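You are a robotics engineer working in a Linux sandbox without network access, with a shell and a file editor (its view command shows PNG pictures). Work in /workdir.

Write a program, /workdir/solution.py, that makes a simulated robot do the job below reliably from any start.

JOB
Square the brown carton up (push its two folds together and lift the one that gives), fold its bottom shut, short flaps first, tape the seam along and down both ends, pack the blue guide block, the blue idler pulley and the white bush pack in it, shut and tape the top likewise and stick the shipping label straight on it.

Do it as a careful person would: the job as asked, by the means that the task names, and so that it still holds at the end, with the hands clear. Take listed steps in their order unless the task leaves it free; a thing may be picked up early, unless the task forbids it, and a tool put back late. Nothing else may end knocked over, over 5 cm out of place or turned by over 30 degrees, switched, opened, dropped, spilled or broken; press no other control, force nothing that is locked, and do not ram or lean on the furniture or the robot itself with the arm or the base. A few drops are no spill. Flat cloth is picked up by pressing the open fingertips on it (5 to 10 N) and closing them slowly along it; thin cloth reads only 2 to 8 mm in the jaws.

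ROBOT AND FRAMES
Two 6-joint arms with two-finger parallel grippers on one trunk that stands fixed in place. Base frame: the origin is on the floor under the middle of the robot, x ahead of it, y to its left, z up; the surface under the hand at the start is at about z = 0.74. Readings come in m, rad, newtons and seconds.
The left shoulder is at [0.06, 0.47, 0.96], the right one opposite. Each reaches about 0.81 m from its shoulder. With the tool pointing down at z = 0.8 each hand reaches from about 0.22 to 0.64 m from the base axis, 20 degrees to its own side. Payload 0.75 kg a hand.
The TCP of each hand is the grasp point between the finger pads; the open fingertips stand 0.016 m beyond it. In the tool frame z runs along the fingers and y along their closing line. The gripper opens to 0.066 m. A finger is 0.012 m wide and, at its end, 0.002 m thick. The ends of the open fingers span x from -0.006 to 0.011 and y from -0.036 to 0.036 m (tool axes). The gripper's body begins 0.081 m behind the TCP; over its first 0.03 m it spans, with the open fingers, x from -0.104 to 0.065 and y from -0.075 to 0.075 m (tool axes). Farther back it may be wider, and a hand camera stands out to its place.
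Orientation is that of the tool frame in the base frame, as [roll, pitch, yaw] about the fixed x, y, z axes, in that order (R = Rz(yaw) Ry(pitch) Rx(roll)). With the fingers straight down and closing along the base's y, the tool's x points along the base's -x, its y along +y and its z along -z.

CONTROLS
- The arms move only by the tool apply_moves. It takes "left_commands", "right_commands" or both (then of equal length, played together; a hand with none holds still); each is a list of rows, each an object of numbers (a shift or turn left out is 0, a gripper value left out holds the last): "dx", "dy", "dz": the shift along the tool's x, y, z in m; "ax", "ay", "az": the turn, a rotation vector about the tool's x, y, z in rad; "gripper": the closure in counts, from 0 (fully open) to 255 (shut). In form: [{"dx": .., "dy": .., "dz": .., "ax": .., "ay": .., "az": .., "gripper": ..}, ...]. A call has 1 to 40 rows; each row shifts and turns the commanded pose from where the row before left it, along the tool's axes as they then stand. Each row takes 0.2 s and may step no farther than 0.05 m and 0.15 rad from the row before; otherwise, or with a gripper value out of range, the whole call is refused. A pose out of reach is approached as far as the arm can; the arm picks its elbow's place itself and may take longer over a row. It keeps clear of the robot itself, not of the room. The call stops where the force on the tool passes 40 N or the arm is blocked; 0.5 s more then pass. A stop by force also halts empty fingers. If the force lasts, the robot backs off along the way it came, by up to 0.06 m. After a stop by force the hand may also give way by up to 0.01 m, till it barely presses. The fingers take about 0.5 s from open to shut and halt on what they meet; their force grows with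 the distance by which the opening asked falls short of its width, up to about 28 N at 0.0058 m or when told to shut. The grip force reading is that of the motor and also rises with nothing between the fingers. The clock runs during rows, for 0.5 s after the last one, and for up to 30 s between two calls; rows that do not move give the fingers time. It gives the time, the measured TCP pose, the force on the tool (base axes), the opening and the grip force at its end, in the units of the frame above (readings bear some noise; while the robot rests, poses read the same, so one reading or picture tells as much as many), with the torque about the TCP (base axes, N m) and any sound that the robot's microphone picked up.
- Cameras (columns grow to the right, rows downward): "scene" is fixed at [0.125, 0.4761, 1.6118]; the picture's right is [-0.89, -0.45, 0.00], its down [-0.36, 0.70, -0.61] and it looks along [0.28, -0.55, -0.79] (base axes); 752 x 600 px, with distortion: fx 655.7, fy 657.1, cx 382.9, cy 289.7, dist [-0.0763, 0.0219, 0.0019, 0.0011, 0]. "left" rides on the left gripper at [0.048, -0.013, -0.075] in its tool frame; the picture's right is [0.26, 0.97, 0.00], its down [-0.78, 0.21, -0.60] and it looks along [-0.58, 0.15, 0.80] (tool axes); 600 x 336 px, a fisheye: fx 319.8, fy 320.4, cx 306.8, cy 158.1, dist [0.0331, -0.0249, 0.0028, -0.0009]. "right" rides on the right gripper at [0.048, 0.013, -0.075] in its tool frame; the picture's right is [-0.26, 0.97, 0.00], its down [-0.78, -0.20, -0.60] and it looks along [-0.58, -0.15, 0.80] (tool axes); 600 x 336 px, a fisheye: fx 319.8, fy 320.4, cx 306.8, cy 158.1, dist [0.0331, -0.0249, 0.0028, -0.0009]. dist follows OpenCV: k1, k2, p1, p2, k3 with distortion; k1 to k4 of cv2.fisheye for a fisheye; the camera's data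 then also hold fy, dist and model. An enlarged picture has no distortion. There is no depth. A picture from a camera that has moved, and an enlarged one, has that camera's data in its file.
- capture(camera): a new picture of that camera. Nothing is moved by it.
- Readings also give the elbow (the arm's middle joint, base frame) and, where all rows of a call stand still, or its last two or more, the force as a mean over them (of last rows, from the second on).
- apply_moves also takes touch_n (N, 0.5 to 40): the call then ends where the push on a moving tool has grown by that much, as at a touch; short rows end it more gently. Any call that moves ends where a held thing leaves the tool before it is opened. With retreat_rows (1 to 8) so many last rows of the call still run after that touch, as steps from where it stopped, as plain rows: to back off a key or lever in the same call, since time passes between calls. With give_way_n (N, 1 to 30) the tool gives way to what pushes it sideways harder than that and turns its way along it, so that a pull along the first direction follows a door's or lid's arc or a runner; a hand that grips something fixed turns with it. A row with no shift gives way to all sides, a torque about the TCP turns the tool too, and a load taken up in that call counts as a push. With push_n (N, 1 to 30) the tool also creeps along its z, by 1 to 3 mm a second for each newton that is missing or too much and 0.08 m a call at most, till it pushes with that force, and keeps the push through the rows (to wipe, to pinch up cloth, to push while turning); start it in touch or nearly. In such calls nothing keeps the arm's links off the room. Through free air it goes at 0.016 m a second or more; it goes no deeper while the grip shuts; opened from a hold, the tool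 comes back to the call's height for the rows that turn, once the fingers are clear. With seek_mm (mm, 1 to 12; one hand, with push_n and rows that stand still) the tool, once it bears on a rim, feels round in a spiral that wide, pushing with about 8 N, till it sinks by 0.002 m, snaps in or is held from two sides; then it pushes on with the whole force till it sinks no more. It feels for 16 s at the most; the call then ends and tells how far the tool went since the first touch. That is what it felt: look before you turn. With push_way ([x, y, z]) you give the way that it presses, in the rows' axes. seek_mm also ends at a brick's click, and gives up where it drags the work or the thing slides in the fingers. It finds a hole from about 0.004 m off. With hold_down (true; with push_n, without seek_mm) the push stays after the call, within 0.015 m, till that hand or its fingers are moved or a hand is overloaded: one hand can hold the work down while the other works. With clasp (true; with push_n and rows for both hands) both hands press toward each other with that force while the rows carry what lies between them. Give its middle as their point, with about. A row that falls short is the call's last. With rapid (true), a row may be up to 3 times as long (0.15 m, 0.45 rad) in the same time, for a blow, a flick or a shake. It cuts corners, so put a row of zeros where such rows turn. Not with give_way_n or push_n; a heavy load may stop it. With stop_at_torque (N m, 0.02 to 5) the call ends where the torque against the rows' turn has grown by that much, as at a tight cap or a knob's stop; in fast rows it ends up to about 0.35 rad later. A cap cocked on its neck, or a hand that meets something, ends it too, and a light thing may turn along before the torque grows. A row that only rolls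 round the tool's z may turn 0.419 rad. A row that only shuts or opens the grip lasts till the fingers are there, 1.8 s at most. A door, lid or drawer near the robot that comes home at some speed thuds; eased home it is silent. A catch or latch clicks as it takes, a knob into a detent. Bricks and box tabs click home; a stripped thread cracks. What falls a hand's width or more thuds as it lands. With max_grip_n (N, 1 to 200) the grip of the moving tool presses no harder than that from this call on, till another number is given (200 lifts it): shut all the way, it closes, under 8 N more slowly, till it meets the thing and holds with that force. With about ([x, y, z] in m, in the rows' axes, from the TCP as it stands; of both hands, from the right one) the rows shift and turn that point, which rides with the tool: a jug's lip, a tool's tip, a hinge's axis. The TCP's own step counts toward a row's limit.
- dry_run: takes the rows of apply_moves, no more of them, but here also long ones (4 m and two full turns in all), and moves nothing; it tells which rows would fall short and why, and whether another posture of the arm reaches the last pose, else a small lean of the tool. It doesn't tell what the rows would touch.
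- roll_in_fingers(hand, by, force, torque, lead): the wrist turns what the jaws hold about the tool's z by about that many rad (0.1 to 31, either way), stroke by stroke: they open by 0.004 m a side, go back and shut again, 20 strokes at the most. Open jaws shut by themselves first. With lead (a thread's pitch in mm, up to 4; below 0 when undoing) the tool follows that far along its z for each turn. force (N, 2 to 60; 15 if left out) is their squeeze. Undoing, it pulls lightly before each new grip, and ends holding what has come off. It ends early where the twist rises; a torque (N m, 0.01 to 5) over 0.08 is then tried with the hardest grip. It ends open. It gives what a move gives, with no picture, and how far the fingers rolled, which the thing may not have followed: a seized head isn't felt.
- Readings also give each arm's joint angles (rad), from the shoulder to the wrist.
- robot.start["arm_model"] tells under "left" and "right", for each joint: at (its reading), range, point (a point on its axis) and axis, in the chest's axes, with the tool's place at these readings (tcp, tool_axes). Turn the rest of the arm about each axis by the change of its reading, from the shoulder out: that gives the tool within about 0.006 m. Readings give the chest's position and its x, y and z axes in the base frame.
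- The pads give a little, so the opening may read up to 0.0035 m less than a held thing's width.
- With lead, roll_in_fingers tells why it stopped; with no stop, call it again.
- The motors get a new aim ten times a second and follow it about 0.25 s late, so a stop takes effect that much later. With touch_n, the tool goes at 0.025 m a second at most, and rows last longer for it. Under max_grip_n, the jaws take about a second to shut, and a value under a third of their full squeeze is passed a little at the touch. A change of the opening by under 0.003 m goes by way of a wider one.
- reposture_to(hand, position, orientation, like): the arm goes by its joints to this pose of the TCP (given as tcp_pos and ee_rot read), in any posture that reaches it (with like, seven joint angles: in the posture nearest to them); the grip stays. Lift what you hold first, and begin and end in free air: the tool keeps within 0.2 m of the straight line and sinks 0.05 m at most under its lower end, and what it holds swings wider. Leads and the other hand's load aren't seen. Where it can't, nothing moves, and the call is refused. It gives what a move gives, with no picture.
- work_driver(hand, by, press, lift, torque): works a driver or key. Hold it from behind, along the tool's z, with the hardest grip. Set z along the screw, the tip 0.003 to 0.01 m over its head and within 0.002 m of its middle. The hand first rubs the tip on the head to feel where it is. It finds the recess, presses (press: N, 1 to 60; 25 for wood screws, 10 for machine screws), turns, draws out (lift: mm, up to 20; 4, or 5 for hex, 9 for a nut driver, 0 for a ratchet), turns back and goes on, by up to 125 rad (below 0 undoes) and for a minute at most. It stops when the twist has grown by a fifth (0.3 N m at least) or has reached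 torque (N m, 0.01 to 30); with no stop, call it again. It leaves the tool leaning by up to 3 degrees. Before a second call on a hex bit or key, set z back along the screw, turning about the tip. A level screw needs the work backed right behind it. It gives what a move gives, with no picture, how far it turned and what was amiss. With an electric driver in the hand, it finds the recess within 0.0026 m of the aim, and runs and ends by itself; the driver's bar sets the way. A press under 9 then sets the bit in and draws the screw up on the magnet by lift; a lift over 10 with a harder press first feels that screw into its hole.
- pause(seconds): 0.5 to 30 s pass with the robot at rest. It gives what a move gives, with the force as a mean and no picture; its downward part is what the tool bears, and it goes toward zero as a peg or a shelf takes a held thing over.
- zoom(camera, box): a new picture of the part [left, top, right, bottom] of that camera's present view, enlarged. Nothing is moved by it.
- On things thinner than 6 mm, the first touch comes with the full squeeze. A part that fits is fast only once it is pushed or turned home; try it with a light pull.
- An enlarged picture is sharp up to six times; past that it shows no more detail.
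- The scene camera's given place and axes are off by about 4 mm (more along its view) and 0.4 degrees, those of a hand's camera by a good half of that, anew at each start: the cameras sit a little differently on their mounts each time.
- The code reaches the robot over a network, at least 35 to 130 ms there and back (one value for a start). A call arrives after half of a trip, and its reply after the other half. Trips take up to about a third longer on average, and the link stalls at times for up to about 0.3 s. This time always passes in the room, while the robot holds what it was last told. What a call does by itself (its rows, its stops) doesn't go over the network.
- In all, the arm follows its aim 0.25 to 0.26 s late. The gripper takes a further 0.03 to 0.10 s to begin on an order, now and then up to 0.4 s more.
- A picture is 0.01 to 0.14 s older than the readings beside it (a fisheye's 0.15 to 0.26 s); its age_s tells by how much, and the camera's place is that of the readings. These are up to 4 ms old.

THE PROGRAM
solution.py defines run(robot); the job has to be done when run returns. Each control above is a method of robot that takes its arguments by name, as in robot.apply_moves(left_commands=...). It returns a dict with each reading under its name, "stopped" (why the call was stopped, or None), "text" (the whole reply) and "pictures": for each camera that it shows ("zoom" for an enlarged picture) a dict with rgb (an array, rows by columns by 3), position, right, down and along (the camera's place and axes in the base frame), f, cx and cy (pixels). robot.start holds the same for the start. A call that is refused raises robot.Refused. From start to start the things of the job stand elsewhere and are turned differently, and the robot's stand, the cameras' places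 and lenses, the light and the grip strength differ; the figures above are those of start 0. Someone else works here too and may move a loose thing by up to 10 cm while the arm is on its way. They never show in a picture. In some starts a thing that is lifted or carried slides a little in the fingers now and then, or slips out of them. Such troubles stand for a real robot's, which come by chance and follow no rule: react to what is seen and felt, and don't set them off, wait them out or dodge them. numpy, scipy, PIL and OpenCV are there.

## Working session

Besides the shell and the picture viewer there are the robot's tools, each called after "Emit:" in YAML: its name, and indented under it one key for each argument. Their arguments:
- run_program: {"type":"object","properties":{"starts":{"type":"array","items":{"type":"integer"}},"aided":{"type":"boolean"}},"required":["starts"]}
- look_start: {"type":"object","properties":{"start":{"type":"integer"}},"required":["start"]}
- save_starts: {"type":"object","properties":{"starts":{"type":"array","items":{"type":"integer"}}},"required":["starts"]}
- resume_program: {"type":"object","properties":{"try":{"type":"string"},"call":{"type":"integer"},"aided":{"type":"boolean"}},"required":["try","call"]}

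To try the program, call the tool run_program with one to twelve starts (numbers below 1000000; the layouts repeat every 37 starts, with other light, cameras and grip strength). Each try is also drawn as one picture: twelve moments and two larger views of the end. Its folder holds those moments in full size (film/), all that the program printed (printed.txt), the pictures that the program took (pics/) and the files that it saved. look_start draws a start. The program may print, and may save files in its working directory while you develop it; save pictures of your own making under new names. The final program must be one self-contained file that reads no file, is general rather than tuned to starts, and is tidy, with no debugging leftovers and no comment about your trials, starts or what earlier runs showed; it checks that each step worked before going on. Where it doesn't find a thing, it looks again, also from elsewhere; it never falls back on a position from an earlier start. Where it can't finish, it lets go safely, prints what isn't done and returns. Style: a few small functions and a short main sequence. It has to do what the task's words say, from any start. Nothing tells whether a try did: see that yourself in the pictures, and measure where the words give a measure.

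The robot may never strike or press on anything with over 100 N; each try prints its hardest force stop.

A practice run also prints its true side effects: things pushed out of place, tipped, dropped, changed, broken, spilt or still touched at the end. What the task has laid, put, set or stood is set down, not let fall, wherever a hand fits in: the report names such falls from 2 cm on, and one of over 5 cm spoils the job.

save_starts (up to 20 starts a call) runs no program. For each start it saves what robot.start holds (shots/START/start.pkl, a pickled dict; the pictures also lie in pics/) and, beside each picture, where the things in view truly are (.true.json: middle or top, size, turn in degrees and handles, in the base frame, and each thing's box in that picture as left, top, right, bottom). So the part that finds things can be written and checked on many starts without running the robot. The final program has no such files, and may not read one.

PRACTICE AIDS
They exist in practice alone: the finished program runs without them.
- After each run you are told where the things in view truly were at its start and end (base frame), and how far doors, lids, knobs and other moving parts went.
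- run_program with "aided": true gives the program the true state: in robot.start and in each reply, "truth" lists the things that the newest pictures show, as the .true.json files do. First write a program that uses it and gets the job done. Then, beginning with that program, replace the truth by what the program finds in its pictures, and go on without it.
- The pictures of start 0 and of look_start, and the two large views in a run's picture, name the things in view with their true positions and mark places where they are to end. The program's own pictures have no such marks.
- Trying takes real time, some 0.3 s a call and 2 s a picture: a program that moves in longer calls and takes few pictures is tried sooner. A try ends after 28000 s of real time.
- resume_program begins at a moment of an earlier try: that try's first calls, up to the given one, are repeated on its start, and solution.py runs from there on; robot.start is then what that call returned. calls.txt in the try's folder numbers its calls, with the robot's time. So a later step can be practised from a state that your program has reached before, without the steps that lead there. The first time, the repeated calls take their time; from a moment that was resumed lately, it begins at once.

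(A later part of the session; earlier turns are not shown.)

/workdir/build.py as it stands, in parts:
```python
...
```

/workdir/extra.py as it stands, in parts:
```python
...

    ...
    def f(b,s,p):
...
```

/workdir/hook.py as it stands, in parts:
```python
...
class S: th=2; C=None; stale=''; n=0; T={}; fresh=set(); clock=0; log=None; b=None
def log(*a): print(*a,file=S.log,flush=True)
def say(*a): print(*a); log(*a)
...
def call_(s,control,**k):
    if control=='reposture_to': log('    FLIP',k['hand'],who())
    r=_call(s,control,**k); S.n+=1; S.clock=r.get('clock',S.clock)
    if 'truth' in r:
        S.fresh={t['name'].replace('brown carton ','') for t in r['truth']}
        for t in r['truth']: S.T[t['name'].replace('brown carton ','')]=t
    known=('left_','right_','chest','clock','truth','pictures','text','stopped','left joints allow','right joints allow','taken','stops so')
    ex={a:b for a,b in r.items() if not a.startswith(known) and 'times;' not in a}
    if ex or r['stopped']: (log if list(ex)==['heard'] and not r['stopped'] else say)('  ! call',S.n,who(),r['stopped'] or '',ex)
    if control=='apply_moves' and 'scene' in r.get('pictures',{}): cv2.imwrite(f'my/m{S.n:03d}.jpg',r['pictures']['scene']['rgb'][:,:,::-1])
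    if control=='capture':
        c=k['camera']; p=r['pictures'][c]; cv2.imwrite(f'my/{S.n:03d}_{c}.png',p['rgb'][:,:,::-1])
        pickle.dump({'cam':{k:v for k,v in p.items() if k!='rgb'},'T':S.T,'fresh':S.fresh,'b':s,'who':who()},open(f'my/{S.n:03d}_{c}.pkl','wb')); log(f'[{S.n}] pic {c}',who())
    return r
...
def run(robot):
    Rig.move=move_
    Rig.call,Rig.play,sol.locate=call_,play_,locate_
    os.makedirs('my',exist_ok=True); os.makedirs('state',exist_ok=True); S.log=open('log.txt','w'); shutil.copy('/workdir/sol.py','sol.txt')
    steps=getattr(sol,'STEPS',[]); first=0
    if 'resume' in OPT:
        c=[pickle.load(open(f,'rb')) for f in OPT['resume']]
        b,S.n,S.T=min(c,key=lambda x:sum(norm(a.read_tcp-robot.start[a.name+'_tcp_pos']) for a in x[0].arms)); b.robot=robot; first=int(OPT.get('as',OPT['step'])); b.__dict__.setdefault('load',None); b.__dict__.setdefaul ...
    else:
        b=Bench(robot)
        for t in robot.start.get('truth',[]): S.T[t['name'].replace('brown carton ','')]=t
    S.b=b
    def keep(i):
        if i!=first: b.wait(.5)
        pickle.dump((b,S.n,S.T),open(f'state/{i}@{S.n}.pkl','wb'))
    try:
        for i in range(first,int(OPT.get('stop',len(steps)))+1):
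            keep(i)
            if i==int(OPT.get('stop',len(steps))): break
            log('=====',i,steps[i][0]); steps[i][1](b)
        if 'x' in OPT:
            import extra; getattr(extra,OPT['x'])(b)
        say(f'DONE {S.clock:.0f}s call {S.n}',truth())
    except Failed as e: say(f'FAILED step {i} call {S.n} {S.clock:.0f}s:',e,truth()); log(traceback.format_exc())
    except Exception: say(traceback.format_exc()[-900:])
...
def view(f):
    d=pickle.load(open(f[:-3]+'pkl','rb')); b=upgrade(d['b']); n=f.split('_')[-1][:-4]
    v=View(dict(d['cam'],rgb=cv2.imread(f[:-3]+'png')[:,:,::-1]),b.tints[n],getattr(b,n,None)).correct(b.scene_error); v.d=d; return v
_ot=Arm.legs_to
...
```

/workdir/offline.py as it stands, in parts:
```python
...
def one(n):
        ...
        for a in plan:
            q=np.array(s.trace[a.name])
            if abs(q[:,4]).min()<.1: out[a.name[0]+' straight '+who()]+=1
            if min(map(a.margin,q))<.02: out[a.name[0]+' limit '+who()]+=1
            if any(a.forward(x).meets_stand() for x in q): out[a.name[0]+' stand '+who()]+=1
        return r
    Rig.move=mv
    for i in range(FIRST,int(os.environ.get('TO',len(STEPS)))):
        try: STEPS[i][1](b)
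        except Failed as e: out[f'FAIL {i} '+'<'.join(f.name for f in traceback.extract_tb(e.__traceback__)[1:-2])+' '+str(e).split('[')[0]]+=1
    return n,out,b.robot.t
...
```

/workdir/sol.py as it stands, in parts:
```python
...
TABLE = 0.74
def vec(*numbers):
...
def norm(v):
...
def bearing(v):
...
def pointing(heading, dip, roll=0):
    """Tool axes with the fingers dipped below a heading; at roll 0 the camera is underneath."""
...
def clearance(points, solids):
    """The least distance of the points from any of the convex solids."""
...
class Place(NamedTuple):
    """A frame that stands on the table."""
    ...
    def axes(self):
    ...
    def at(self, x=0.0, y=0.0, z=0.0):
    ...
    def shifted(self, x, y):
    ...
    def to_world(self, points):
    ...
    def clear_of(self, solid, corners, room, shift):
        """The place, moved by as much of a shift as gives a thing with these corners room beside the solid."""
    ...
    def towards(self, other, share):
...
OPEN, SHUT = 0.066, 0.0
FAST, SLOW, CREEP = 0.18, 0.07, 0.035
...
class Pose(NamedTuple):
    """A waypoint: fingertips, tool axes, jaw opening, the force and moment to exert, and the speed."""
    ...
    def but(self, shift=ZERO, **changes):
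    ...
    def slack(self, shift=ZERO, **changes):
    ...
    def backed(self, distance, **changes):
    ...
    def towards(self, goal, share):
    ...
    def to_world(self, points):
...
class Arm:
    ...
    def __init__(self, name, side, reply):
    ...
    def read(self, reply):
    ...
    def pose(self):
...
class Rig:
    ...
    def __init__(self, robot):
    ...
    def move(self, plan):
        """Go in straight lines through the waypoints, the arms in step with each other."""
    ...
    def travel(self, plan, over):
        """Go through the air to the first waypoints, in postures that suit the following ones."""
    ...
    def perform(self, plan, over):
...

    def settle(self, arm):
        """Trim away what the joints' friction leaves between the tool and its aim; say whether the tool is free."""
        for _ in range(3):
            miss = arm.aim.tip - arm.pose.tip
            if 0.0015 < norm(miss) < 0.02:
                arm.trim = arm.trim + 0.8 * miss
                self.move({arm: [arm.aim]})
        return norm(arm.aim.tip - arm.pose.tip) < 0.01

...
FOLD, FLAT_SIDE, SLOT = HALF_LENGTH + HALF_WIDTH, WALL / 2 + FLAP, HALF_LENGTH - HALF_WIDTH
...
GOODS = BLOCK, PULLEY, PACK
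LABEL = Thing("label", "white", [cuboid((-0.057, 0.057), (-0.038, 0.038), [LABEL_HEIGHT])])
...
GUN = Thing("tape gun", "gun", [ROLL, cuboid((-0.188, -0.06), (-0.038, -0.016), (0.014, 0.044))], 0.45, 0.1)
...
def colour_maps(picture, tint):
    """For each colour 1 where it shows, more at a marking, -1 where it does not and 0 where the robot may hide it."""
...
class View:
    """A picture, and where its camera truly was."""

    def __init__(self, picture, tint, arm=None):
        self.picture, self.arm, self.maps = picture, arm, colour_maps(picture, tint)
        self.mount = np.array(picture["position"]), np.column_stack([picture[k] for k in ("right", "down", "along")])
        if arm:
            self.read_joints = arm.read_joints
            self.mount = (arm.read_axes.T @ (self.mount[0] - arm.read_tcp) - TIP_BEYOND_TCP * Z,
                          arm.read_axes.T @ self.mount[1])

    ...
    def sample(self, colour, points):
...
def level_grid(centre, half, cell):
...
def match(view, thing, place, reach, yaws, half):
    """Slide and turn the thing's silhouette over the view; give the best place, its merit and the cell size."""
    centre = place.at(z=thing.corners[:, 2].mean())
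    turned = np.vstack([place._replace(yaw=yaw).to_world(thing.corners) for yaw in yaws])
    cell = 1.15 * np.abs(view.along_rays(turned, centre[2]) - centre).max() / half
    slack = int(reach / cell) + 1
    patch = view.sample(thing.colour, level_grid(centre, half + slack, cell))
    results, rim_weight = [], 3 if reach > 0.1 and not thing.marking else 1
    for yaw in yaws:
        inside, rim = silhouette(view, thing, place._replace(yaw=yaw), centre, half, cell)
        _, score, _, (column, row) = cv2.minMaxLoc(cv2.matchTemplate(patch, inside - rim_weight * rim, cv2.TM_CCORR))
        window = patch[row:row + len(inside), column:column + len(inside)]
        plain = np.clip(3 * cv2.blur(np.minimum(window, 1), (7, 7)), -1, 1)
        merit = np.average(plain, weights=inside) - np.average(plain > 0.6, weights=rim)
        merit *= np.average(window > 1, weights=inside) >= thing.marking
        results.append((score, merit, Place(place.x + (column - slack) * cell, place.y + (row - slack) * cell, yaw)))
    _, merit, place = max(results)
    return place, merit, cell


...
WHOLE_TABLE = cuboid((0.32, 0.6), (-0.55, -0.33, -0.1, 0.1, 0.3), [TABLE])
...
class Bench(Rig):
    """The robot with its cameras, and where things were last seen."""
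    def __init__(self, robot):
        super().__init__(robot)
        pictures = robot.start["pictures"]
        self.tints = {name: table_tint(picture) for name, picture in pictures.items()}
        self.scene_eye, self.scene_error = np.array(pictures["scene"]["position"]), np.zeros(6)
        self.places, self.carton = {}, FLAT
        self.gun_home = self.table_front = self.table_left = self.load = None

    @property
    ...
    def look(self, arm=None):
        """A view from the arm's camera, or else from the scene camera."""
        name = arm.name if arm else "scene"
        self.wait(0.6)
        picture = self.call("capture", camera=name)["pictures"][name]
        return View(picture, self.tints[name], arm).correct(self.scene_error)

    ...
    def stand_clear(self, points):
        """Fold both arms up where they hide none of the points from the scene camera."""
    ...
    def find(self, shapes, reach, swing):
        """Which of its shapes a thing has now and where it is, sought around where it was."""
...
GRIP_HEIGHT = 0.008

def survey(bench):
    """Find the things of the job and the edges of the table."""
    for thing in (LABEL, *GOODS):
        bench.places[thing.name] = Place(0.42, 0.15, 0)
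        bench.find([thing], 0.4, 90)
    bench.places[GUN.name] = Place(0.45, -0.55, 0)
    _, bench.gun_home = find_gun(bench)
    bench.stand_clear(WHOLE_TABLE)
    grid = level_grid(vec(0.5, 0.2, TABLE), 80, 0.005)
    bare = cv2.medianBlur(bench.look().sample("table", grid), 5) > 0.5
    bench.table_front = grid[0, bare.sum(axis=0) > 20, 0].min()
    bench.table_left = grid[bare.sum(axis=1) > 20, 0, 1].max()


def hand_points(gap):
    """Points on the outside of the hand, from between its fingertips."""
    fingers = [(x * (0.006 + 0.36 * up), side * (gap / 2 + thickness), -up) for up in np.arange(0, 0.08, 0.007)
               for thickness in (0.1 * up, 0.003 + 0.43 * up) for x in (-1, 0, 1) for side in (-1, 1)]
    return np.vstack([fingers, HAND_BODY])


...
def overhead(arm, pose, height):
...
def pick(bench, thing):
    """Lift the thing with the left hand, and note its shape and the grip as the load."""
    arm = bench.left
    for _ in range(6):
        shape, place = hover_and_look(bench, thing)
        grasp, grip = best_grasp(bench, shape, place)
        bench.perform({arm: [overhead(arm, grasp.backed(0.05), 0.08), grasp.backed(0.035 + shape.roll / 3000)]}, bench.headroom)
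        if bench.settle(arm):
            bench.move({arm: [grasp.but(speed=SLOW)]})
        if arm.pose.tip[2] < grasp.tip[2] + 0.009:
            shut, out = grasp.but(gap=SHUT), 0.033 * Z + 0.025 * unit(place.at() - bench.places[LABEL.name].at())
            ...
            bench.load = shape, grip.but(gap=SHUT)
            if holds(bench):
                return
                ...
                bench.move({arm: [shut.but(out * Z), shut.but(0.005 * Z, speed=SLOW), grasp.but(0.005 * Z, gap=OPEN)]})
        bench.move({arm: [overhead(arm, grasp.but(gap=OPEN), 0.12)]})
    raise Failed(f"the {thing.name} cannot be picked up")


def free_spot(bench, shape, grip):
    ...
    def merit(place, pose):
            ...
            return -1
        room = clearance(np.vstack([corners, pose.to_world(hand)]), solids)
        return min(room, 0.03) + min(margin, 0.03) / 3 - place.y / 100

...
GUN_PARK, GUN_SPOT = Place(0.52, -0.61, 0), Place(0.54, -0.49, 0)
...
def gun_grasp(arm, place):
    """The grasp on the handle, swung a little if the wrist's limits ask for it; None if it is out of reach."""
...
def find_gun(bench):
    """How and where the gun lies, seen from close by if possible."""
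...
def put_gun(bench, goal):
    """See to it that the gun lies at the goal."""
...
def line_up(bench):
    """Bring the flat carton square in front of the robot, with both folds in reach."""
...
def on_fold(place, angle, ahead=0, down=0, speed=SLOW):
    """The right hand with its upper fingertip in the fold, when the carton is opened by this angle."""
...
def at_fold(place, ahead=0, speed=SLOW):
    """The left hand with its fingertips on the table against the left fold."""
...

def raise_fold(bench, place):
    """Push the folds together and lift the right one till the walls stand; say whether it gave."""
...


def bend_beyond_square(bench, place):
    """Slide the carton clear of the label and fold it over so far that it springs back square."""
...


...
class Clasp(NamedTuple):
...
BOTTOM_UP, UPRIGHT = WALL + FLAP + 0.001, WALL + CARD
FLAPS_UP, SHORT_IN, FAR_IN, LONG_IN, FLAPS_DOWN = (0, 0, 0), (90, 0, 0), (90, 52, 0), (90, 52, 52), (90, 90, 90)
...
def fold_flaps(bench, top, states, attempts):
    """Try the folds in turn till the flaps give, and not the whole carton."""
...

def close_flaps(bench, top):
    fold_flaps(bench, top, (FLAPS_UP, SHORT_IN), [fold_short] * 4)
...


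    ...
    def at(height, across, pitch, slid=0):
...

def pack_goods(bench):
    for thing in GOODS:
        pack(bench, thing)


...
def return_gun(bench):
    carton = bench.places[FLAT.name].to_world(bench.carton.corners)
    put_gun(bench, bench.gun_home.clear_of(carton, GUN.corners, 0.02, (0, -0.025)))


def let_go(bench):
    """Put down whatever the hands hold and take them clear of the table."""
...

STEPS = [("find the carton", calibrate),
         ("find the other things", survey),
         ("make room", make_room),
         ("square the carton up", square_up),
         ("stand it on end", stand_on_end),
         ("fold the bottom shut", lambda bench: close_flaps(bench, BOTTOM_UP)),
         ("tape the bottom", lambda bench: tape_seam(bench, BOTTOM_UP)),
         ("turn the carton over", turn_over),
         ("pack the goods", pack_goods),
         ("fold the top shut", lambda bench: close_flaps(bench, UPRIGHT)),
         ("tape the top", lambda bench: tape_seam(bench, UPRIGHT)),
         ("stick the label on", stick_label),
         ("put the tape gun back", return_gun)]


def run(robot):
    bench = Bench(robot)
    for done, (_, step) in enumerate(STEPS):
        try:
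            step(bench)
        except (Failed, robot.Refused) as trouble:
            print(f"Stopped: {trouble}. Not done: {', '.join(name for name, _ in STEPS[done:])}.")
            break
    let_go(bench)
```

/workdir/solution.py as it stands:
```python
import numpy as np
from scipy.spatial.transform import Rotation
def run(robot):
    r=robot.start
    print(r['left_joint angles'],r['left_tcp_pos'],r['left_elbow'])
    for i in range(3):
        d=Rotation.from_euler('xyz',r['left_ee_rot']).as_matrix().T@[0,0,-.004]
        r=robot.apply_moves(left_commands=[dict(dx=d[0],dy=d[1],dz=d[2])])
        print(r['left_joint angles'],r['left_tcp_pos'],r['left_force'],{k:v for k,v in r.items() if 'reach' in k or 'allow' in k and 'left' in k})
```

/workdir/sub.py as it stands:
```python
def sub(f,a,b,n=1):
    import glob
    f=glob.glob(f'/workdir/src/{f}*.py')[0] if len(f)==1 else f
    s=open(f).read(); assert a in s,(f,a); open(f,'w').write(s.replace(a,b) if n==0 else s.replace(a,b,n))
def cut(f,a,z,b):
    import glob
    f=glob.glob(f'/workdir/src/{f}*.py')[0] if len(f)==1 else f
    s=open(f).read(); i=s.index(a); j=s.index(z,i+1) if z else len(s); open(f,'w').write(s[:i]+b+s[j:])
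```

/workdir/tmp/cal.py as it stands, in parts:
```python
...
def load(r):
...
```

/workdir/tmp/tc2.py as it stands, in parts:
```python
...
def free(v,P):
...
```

```bash
cd /workdir && cat src/j_label.py; python3 - <<'EOF'
import sys; sys.path.insert(0,'/workdir')
from hook import *
import glob
print(sorted((round(float(b.table_left),2),round(float(b.table_front),2)) for b in (pickle.load(open(f,'rb'))[0] for f in glob.glob('runs/10[27]*/state/2@*')+glob.glob('runs/096*/state/2@*'))))
EOF
```

```text
# ------------------------------------------------------------------ the label

LABEL_PINCH, LABEL_OFFSET = -0.047, 0.039
STUCK_LABEL = LABEL._replace(solids=[LABEL.corners + (UPRIGHT - LABEL_HEIGHT) * Z])
PEELING = ((0.1, 0.05, 20, 0.03), (0.015, 0.035, 20, 0.03), (0.003, 0, 20, 0.03), *[(0.003, 0, 20, SHUT)] * 3,
           (0.023, 0.005, 20, SHUT), (0.063, 0.01, 20, SHUT), (0.11, 0.01, 20, SHUT))
LAYING = ((0.13, -0.012, 20, SHUT), (0.08, -0.012, 20, SHUT), (0.05, -0.012, 20, SHUT), (0.03, -0.005, 22, SHUT),
          (0.009, 0, 27, SHUT), (0.013, 0, 27, 0.012), (0.013, 0.04, 27, 0.012), (0.12, 0.06, 27, 0.012))


def pinching(place, level, stages, swing, roll):
    """A hand with one finger over and one under the near end of a label that lies at the place and level."""
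    return [Pose(place.at(LABEL_PINCH - back, -swing / 2200, level + up),
                 place.axes @ turn(Y, dip + swing ** 2 / 200) @ pointing(swing, 0, roll),
                 gap, speed=CREEP if up < 0.07 else SLOW) for up, back, dip, gap in stages]


def label_target(arm, box):
    return box.shifted(LABEL_OFFSET, 0)._replace(yaw=box.yaw - 90 * arm.side)


def label_ways(bench, feeder):
    """The carton's place, an arm, and its ways that peel the label off and lay it on in one and the same grip."""
    for goal in STATION, STATION.shifted(-0.04, 0):
        box = placed(bench, goal, UPRIGHT, FLAPS_DOWN)
        for arm, swing, roll in itertools.product(bench.arms, (0, -10, 10, -20, 20, -30, 30), (90, -90)):
            peeling = pinching(feeder, LABEL_HEIGHT, PEELING, swing, roll)
            laying = pinching(label_target(arm, box), UPRIGHT, LAYING, swing, roll)
            room = clearance(peeling[1].to_world(HAND_BODY), [box.to_world(bench.carton.corners)])
            if room > 0.012 and arm.reaches(*peeling) and arm.reaches(*laying):
                return box, arm, peeling, laying
    raise Failed("the label is out of reach")


def dabbing(arm, box, stops):
    ways = [pressing_top(arm, box, UPRIGHT, LABEL_OFFSET, arm.side * along, 0, SHUT, 10) for along in stops]
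    dabs = [pose for *_, down in ways for pose in (down.slack(0.02 * Z), down, down, down, down.slack(0.02 * Z))]
    return [ways[0][0], *dabs, ways[-1][0]]


def find_label(bench):
    _, place = bench.find([LABEL], 0.25, 60)
    closer = identify(bench.look_closely(bench.left, place.at(z=LABEL_HEIGHT), 0.22), [LABEL], place, 0.12, 30)
    return closer[1] if closer else place


def follow_closely(bench, arm, way, steps):
    bench.travel({arm: way}, TABLE + 0.23)
    bench.move({arm: way[:2]})
    bench.settle(arm)
    bench.move({arm: way[2:steps]})


def press_label(bench, box, arm, leaving):
    """The other hand presses the free end down and holds it while the arm slides out; then it presses the rest."""
    other = bench.other(arm)
    first = dabbing(other, box, (0.044, 0.022, 0.003))
    bench.perform({other: first[:-2]}, HIGH)
    bench.move({arm: leaving})
    bench.move({other: first[-2:] + dabbing(other, box, (-0.012, -0.028, -0.046))})


def stick_label(bench):
    for _ in range(4):
        box, arm, peeling, laying = label_ways(bench, find_label(bench))
        bench.fold_up(bench.other(arm))
        follow_closely(bench, arm, peeling, len(peeling))
        follow_closely(bench, arm, laying, 5)
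        press_label(bench, box, arm, laying[5:])
        bench.fold_up(*bench.arms)
        view, target = bench.look_closely(bench.right, box.at(z=UPRIGHT), 0.25), label_target(arm, box)
        sighting = identify(view, [STUCK_LABEL], target, 0.08, 30)
        if sighting:
            if not sighting[1].is_near(target, 0.03, 8):
                raise Failed("the label is not straight")
            return
    raise Failed("the label does not come off its feeder")
[(0.35, 0.18), (0.35, 0.18), (0.35, 0.27), (0.39, 0.25), (0.4, 0.23), (0.4, 0.24), (0.4, 0.27), (0.4, 0.27), (0.4, 0.28), (0.41, 0.27), (0.41, 0.28), (0.41, 0.29), (0.41, 0.29), (0.41, 0.33), (0.45, 0.22), (0.45, 0.23), (0.45, 0.23), (0.45, 0.23), (0.45, 0.23), (0.45, 0.23), (0.45, 0.24), (0.46, 0.23), (0.46, 0.23), (0.46, 0.23), (0.48, 0.33), (0.5, 0.23), (0.51, 0.28), (0.51, 0.29)]
```

```bash
cd /workdir && cat > tmp/edit.py <<'EOF'
import sys; sys.path.insert(0,'/workdir')
from sub import *
# searches stay on the table
sub('b','''    def __init__(self, picture, tint, arm=None):
        self.picture, self.arm, self.maps = picture, arm, colour_maps(picture, tint)
''','''    def __init__(self, picture, tint, table_left, arm=None):
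        self.picture, self.table_left, self.arm, self.maps = picture, table_left, arm, colour_maps(picture, tint)
''')
sub('b','''    patch = view.sample(thing.colour, level_grid(centre, half + slack, cell))
''','''    grid = level_grid(centre, half + slack, cell)
    patch = view.sample(thing.colour, grid) * (grid[..., 1] < view.table_left + 0.03)
''')
sub('c','View(picture, self.tints[name], arm)','View(picture, self.tints[name], self.table_left, arm)')
sub('c','''        self.gun_home = self.table_front = self.table_left = self.load = None
''','''        self.table_front, self.table_left = -np.inf, np.inf
        self.gun_home = self.load = None
''')
cut('d','def survey','def hand_points','''def survey(bench):
    """Find the edges of the table and the things of the job."""
    bench.stand_clear(WHOLE_TABLE)
    grid = level_grid(vec(0.5, 0.2, TABLE), 80, 0.005)
    bare = cv2.medianBlur(bench.look().sample("table", grid), 5) > 0.5
    bench.table_front = grid[0, bare.sum(axis=0) > 20, 0].min()
    bench.table_left = grid[bare.sum(axis=1) > 20, 0, 1].max()
    for thing in (LABEL, *GOODS):
        bench.places[thing.name] = Place(0.42, 0.15, 0)
        bench.find([thing], 0.4, 90)
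    bench.places[GUN.name] = Place(0.52, -0.55, 15)
    _, bench.gun_home = find_gun(bench)


''')
# settling
sub('a','''    def settle(self, arm):
        """Trim away what the joints' friction leaves between the tool and its aim; say whether the tool is free."""
        for _ in range(3):
            miss = arm.aim.tip - arm.pose.tip
''','''    def settle(self, arm, ways=X + Y):
        """Trim away what the joints' friction leaves between the tool and its aim; say whether the tool is free."""
        for _ in range(3):
            miss = (arm.aim.tip - arm.pose.tip) * ways
''')
sub('a','return norm(arm.aim.tip - arm.pose.tip) < 0.01','return norm(arm.aim.tip - arm.pose.tip) < 0.013')
sub('j','bench.settle(arm)','bench.settle(arm, X + Y + Z)')
sub('d','''        bench.perform({arm: [overhead(arm, grasp.backed(0.05), 0.08), grasp.backed(0.035 + shape.roll / 3000)]}, bench.headroom)
''','''        approach = [overhead(arm, grasp.backed(0.05), 0.08), grasp.backed(0.035 + shape.roll / 3000)]
        bench.perform({arm: approach}, bench.headroom)
''')
sub('d','grasp.tip[2] + 0.009','grasp.tip[2] + 0.011')
sub('d','''[overhead(arm, grasp.but(gap=OPEN), 0.12)]''','''[pose.but(gap=OPEN) for pose in approach[::-1]]''')
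sub('d','''        room = clearance(np.vstack([corners, pose.to_world(hand)]), solids)
''','''        plain = Pose(place.at(z=GRIP_HEIGHT), pointing(bearing(pose.axes[:, 1]) - 90, 90))
        room = clearance(np.vstack([corners, pose.to_world(hand), plain.to_world(hand)]), solids)
''')
# squaring
cut('f','def raise_fold','def bend_beyond','''def raise_fold(bench, place, ease):
    """Push the folds together, the right hand eased off the table, and lift its fold till the walls stand; say whether it gave."""
    left, right = bench.arms
    ends = {left: at_fold(place, 15, CREEP), right: on_fold(place, 2, 15, 2, CREEP).but(ease * Z)}
    ways = {}
    for arm, end in ends.items():
        beside = end.but(place.axes @ (0, min(0, 0.022 * arm.side), 0), push=-2 * Z)
        ways[arm] = [overhead(arm, beside, 0.1), beside.slack(0.02 * Z, speed=FAST), beside, end.but(push=-2 * Z), end]
    bench.travel({left: ways[left], right: [*ways[right], on_fold(place, 90), on_fold(place, 136)]}, TABLE + 0.15)
    gave = bench.move(ways)
    for stages in ((14, 13, 1), (25, 8, 2), (37, 6, 2), (50, 5, 2)), ((63, 5, 3), (76, 4, 5), (90, 3, 8)):
        plan = {left: [at_fold(place, ahead) for _, ahead, _ in stages], right: [on_fold(place, *stage) for stage in stages]}
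        gave = gave and bench.move(plan) and norm(left.pose.tip - right.pose.tip) < 2 * FOLD - 0.01
    if not gave:
        bench.move({arm: way[1::-1] for arm, way in ways.items()})
    return gave


''')
sub('f','''    for _ in range(4):
        place = line_up(bench).shifted(0, 0.01)
        if raise_fold(bench, place):''','''    for ease in 0, 0.0015, 0.003, -0.0015:
        place = line_up(bench).shifted(0, 0.01)
        if raise_fold(bench, place, ease):''')
# steps
cut('g','def close_flaps',None,'''def close_short(bench, top):
    fold_flaps(bench, top, (FLAPS_UP, SHORT_IN), [fold_short] * 3)


def close_long(bench, top):
    fold_flaps(bench, top, (SHORT_IN, FAR_IN), [fold_far, fold_far_wedged] * 2)
    fold_flaps(bench, top, (FAR_IN, LONG_IN), [fold_near] * 3)
''')
cut('i','''

def pack_goods''',None,'')
cut('z','STEPS = ',None,'''STEPS = [("find the carton", calibrate),
         ("find the other things", survey),
         ("make room", make_room),
         ("square the carton up", square_up),
         ("stand it on end", stand_on_end),
         ("fold the short bottom flaps", close_short, BOTTOM_UP),
         ("fold the long bottom flaps", close_long, BOTTOM_UP),
         ("tape the bottom", tape_seam, BOTTOM_UP),
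         ("turn the carton over", turn_over),
         *((f"pack the {thing.name}", pack, thing) for thing in GOODS),
         ("fold the short top flaps", close_short, UPRIGHT),
         ("fold the long top flaps", close_long, UPRIGHT),
         ("tape the top", tape_seam, UPRIGHT),
         ("stick the label on", stick_label),
         ("put the tape gun back", return_gun)]


def accomplish(bench, name, step, *arguments):
    """Take a step, and once more with free hands if it fails; say whether it worked."""
    for _ in range(2):
        try:
            step(bench, *arguments)
            return True
        except (Failed, bench.robot.Refused) as trouble:
            print(f"Could not {name}: {trouble}.")
            let_go(bench)
    return False


def run(robot):
    bench = Bench(robot)
    for done, step in enumerate(STEPS):
        if not accomplish(bench, *step):
            print(f"Not done: {', '.join(name for name, *_ in STEPS[done:])}.")
            return
    let_go(bench)
''')
EOF
python3 tmp/edit.py
python3 - <<'EOF'
s=open('/workdir/hook.py').read()
s=s.replace("log('=====',i,steps[i][0]); steps[i][1](b)","""log('=====',i,steps[i][0])
            try: steps[i][1](b,*steps[i][2:])
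            except Failed as e:
                say(f'RETRY step {i} call {S.n}:',e); log('   ','<'.join(f'{f.name}:{f.lineno}' for f in traceback.extract_tb(e.__traceback__)[1:])); let_go(b); steps[i][1](b,*steps[i][2:])""")
s=s.replace("b.tints[n],getattr(b,n,None))","b.tints[n],b.table_left or 9,getattr(b,n,None))")
s=s.replace("r['stopped'] or '',ex)","(r['stopped'] or '').split('; the')[0].replace(' (the readings are from after the stop)',''),ex)")
open('/workdir/hook.py','w').write(s)
s=open('/workdir/offline.py').read()
s=s.replace("STEPS[i][1](b)","STEPS[i][1](b,*STEPS[i][2:])")
open('/workdir/offline.py','w').write(s)
EOF
python3 build.py && time python3 offline.py
```

```text
near -5mm press_label<stick_label 0 1 2 3 4 5 6 7 8 9 10 11 12 13 14 15 16 17 18 19 20 21 22 23 24 26 27 28 30 31 32 33 34 35 36
near 15mm press_label<stick_label 0 1 2 3 4 5 6 7 8 9 10 11 12 13 14 15 16 17 18 19 20 21 22 23 24 27 28 30 31 32 33 34 35 36
near 15mm fold_up<stick_label 0 1 3 4 7 8 10 12 16 17 18 19 20 21 22 23 24 26 27 28 31 32 33 34 36
near 20mm press_label<stick_label 2 3 4 5 6 11 12 13 14 15 16 17 18 19 23 24 26 28 30 31 33 35
near 20mm fold_up<stick_label 2 5 6 9 11 13 14 15 30 35
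l stand held<carry 6 14 27
l stand pick<clear_goods 22
right only 22 29 33
near 0mm press_label<stick_label 25
near 10mm press_label<stick_label 26
l stand carry<shift 29
FAIL 15 stick_label the carton does not stay within reach 29
FAIL 16 return_gun<put_gun<lay_gun<travel the right hand cannot work at  34
done
real	5m1.624s
user	9m50.163s
sys	0m2.021s
```

```bash
cd /workdir && python3 - <<'EOF'
from sub import *
sub('z','''    put_gun(bench, bench.gun_home.clear_of(carton, GUN.corners, 0.02, (0, -0.025)))
''','''    home = bench.gun_home.clear_of(carton, GUN.corners, 0.02, (0, -0.025))
    places = (home.towards(GUN_PARK, share) for share in np.linspace(0, 1, 11))
    put_gun(bench, next((place for place in places if gun_grasp(bench.right, place)), GUN_PARK))
''')
EOF
python3 build.py
```

```text
(no output)
```

Emit:
run_program:
  starts: [22,31,35,38,39,40,41,42,43,44,45,46]
  aided: true

```text
start 22: the program ran to its end; ended at 1427 s after 597 calls; force stops 0; side effects: none; picture: runs/109_start22/film.png
truly, at the start (base frame, m): brown carton middle [0.483, -0.27, 0.742], turned -101.0 degrees; blue guide block middle [0.423, -0.068, 0.754], turned -90.0 degrees; brown carton inside top [0.439, -0.262, 0.828], turned -101.0 degrees; blue idler pulley middle [0.286, -0.126, 0.753], turned -55.0 degrees; white bush pack middle [0.298, 0.075, 0.755], turned -11.0 degrees; shipping label middle [0.504, 0.071, 0.815], turned -92.0 degrees; brown carton back wall middle [0.451, -0.437, 0.752], turned to 178.0 degrees (shut 90.0, open 0.0); brown carton back bottom flap middle [0.359, -0.419, 0.752], turned to 0.0 degrees (shut 90.0, open 0.0); brown carton front bottom flap middle [0.391, -0.252, 0.742], turned to 0.0 degrees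 (shut 90.0, open 0.0); brown carton back top flap middle [0.543, -0.455, 0.752], turned to 0.0 degrees (shut 90.0, open 0.0); brown carton left wall middle [0.49, -0.236, 0.749], turned to 2.0 degrees (shut 90.0, open 0.0); brown carton left bottom flap middle [0.402, -0.218, 0.749], turned to 0.0 degrees (shut 90.0, open 0.0); brown carton front top flap middle [0.575, -0.288, 0.742], turned to 0.0 degrees (shut 90.0, open 0.0); brown carton left top flap middle [0.578, -0.253, 0.749], turned to 0.0 degrees (shut 90.0, open 0.0); leaflet middle [0.723, -0.323, 0.873], turned -105.0 degrees; label feeder middle [0.53, 0.07, 0.777], turned -92.0 degrees
truly, at the end (base frame, m): brown carton middle [0.464, -0.104, 0.792], turned -51.0 degrees; shipping label middle [0.432, -0.137, 0.845], turned -141.0 degrees; red tape gun middle [0.381, -0.684, 0.769], turned 35.0 degrees
truly, parts that move: brown carton back wall turns from 90 (shut) to 0 (open) degrees: 178 at the start, 45 to 178 on the way, 90.6 at the end; brown carton back bottom flap turns from 90 (shut) to 0 (open) degrees: 0 at the start, 0 to 90.4 on the way, 90 at the end; brown carton front bottom flap turns from 90 (shut) to 0 (open) degrees: 0 at the start, 0 to 90.3 on the way, 90 at the end; brown carton back top flap turns from 90 (shut) to 0 (open) degrees: 0 at the start, -1.7 to 90.4 on the way, 90.1 at the end; brown carton left wall turns from 90 (shut) to 0 (open) degrees: 2 at the start, 2 to 135 on the way, 89.4 at the end; brown carton left bottom flap turns from 90 (shut) to 0 (open) degrees: 0 at the start, 0 to 149.4 on the way, 89.8 at the end; brown carton front top flap turns from 90 (shut) to 0 (open) degrees: 0 at the start, -0.4 to 90.4 on the way, 90.3 at the end; brown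 carton left top flap turns from 90 (shut) to 0 (open) degrees: 0 at the start, 0 to 137.1 on the way, 90 at the end
  ! call 163 raise_fold<square_up stopped in row 6 (right hand): the arm was blocked (hand on something outside) {}
  ! call 264 run_tape<tape_seam stopped in row 13 (right hand): the held thing left the tool {}
DONE 1427s call 597 C? 397,-160,792 y39 up90 p-0 w89

start 31: the program ran to its end; ended at 1328 s after 536 calls; force stops 0; side effects: none; picture: runs/109_start31/film.png
truly, at the start (base frame, m): brown carton middle [0.42, -0.165, 0.742], turned -90.0 degrees; blue guide block middle [0.417, 0.183, 0.754], turned -180.0 degrees; brown carton inside top [0.375, -0.165, 0.828], turned -90.0 degrees; blue idler pulley middle [0.447, -0.001, 0.753], turned 103.0 degrees; white bush pack middle [0.337, 0.174, 0.755], turned 126.0 degrees; shipping label middle [0.535, 0.07, 0.815], turned -90.0 degrees; brown carton back bottom flap middle [0.326, -0.335, 0.752], turned to 0.0 degrees (shut 90.0, open 0.0); brown carton front bottom flap middle [0.326, -0.165, 0.742], turned to 0.0 degrees (shut 90.0, open 0.0); brown carton left bottom flap middle [0.33, -0.13, 0.749], turned to 0.0 degrees (shut 90.0, open 0.0); brown carton back wall middle [0.42, -0.335, 0.752], turned to 178.0 degrees (shut 90.0, open 0.0); brown carton left wall middle [0.42, -0.13, 0.749], turned to 2.0 degrees (shut 90.0, open 0.0); brown carton right bottom flap middle [0.33, -0.37, 0.745], turned to -0.0 degrees (shut 90.0, open 0.0); brown carton right wall middle [0.42, -0.37, 0.745], turned to 2.0 degrees (shut 90.0, open 0.0); brown carton back top flap middle [0.514, -0.335, 0.752], turned to 0.0 degrees (shut 90.0, open 0.0); brown carton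 front top flap middle [0.514, -0.165, 0.742], turned to 0.0 degrees (shut 90.0, open 0.0); brown carton left top flap middle [0.51, -0.13, 0.749], turned to 0.0 degrees (shut 90.0, open 0.0)
truly, at the end (base frame, m): brown carton middle [0.468, -0.103, 0.792], turned -54.0 degrees; shipping label middle [0.437, -0.128, 0.845], turned -142.0 degrees; red tape gun middle [0.433, -0.587, 0.769], turned 9.0 degrees; brown carton right wall middle [0.472, -0.255, 0.792], turned to 87.8 degrees (shut 90.0, open 0.0); brown carton right top flap middle [0.445, -0.221, 0.836], turned to 93.5 degrees (shut 90.0, open 0.0); brown carton back top flap middle [0.367, -0.185, 0.843], turned to 90.0 degrees (shut 90.0, open 0.0); brown carton back wall middle [0.332, -0.211, 0.792], turned to 92.2 degrees (shut 90.0, open 0.0); brown carton front top flap middle [0.433, -0.128, 0.843], turned to 90.3 degrees (shut 90.0, open 0.0)
truly, parts that move: brown carton back bottom flap turns from 90 (shut) to 0 (open) degrees: 0 at the start, 0 to 90.4 on the way, 90 at the end; brown carton front bottom flap turns from 90 (shut) to 0 (open) degrees: 0 at the start, 0 to 90.3 on the way, 90 at the end; brown carton left bottom flap turns from 90 (shut) to 0 (open) degrees: 0 at the start, 0 to 149.9 on the way, 89.7 at the end; brown carton back wall turns from 90 (shut) to 0 (open) degrees: 178 at the start, 45 to 178 on the way, 92.2 at the end; brown carton left wall turns from 90 (shut) to 0 (open) degrees: 2 at the start, 2 to 135 on the way, 87.8 at the end; brown carton right bottom flap turns from 90 (shut) to 0 (open) degrees: -0 at the start, -0 to 155.7 on the way, 89.7 at the end; brown carton right wall turns from 90 (shut) to 0 (open) degrees: 2 at the start, 2 to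 135 on the way, 87.8 at the end; brown carton back top flap turns from 90 (shut) to 0 (open) degrees: 0 at the start, -0.2 to 90.4 on the way, 90 at the end
DONE 1328s call 536 C 400,-157,792 y36 up90 p0 w88 bt90 ft90 rt93

start 35: the program ran to its end; ended at 1519 s after 645 calls; force stops 0; side effects: none; picture: runs/109_start35/film.png
truly, at the start (base frame, m): brown carton middle [0.471, -0.071, 0.742], turned -84.0 degrees; blue guide block middle [0.477, 0.097, 0.754], turned 92.0 degrees; brown carton inside top [0.427, -0.076, 0.829], turned -84.0 degrees; blue idler pulley middle [0.345, 0.13, 0.753], turned -32.0 degrees; white bush pack middle [0.459, 0.184, 0.755], turned 50.0 degrees; shipping label middle [0.576, 0.24, 0.815], turned -79.0 degrees; brown carton front bottom flap middle [0.378, -0.081, 0.742], turned to 0.0 degrees (shut 90.0, open 0.0); brown carton left bottom flap middle [0.378, -0.046, 0.749], turned to 0.0 degrees (shut 90.0, open 0.0); brown carton back bottom flap middle [0.397, -0.25, 0.752], turned to 0.0 degrees (shut 90.0, open 0.0); brown carton left wall middle [0.467, -0.036, 0.749], turned to 2.0 degrees (shut 90.0, open 0.0); brown carton back wall middle [0.49, -0.24, 0.752], turned to 178.0 degrees (shut 90.0, open 0.0); label feeder middle [0.602, 0.245, 0.777], turned -79.0 degrees; brown carton left top flap middle [0.557, -0.026, 0.749], turned to 0.0 degrees (shut 90.0, open 0.0); brown carton front top flap middle [0.564, -0.061, 0.742], turned to 0.0 degrees (shut 90.0, open 0.0); brown carton back top flap middle [0.583, -0.229, 0.752], turned to 0.0 degrees (shut 90.0, open 0.0); red tape gun middle [0.477, -0.434, 0.769], turned 19.0 degrees
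truly, at the end (base frame, m): brown carton middle [0.461, -0.11, 0.792], turned -53.0 degrees; shipping label middle [0.43, -0.138, 0.845], turned -143.0 degrees; red tape gun middle [0.477, -0.434, 0.769], turned 19.0 degrees; brown carton right top flap middle [0.44, -0.227, 0.839], turned to 90.0 degrees (shut 90.0, open 0.0); brown carton right wall middle [0.467, -0.261, 0.792], turned to 88.8 degrees (shut 90.0, open 0.0); brown carton back top flap middle [0.36, -0.191, 0.843], turned to 90.1 degrees (shut 90.0, open 0.0); brown carton back wall middle [0.325, -0.218, 0.792], turned to 91.2 degrees (shut 90.0, open 0.0); brown carton front top flap middle [0.427, -0.136, 0.843], turned to 90.3 degrees (shut 90.0, open 0.0); brown carton left top flap middle [0.346, -0.101, 0.838], turned to 91.9 degrees (shut 90.0, open 0.0); brown carton front bottom flap middle [0.427, -0.136, 0.742], turned to 90.0 degrees (shut 90.0, open 0.0); brown carton left wall middle [0.319, -0.067, 0.792], turned to 88.8 degrees (shut 90.0, open 0.0); leaflet middle [0.801, -0.297, 0.873], turned -98.0 degrees
truly, parts that move: brown carton front bottom flap turns from 90 (shut) to 0 (open) degrees: 0 at the start, 0 to 90.3 on the way, 90 at the end; brown carton left bottom flap turns from 90 (shut) to 0 (open) degrees: 0 at the start, 0 to 150.3 on the way, 89.7 at the end; brown carton back bottom flap turns from 90 (shut) to 0 (open) degrees: 0 at the start, 0 to 90.4 on the way, 90 at the end; brown carton left wall turns from 90 (shut) to 0 (open) degrees: 2 at the start, 2 to 135 on the way, 88.8 at the end; brown carton back wall turns from 90 (shut) to 0 (open) degrees: 178 at the start, 45 to 178 on the way, 91.2 at the end; brown carton left top flap turns from 90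 (shut) to 0 (open) degrees: 0 at the start, 0 to 151.1 on the way, 91.9 at the end; brown carton front top flap turns from 90 (shut) to 0 (open) degrees: 0 at the start, -0.6 to 90.4 on the way, 90.3 at the end; brown carton back top flap turns from 90 (shut) to 0 (open) degrees: 0 at the start, -2.3 to 90.3 on the way, 90.1 at the end
  ! call 256 run_tape<tape_seam stopped in row 1 (right hand): the held thing left the tool {}
  ! call 520 run_tape<tape_seam stopped in row 10 (right hand): the held thing left the tool {}
DONE 1519s call 645 C 393,-164,792 y37 up90 p-0 w89 bt90 fb90 ft90 lt91 rt90

start 38: the program ran to its end; ended at 1253 s after 515 calls; force stops 0; side effects: none; picture: runs/109_start38/film.png
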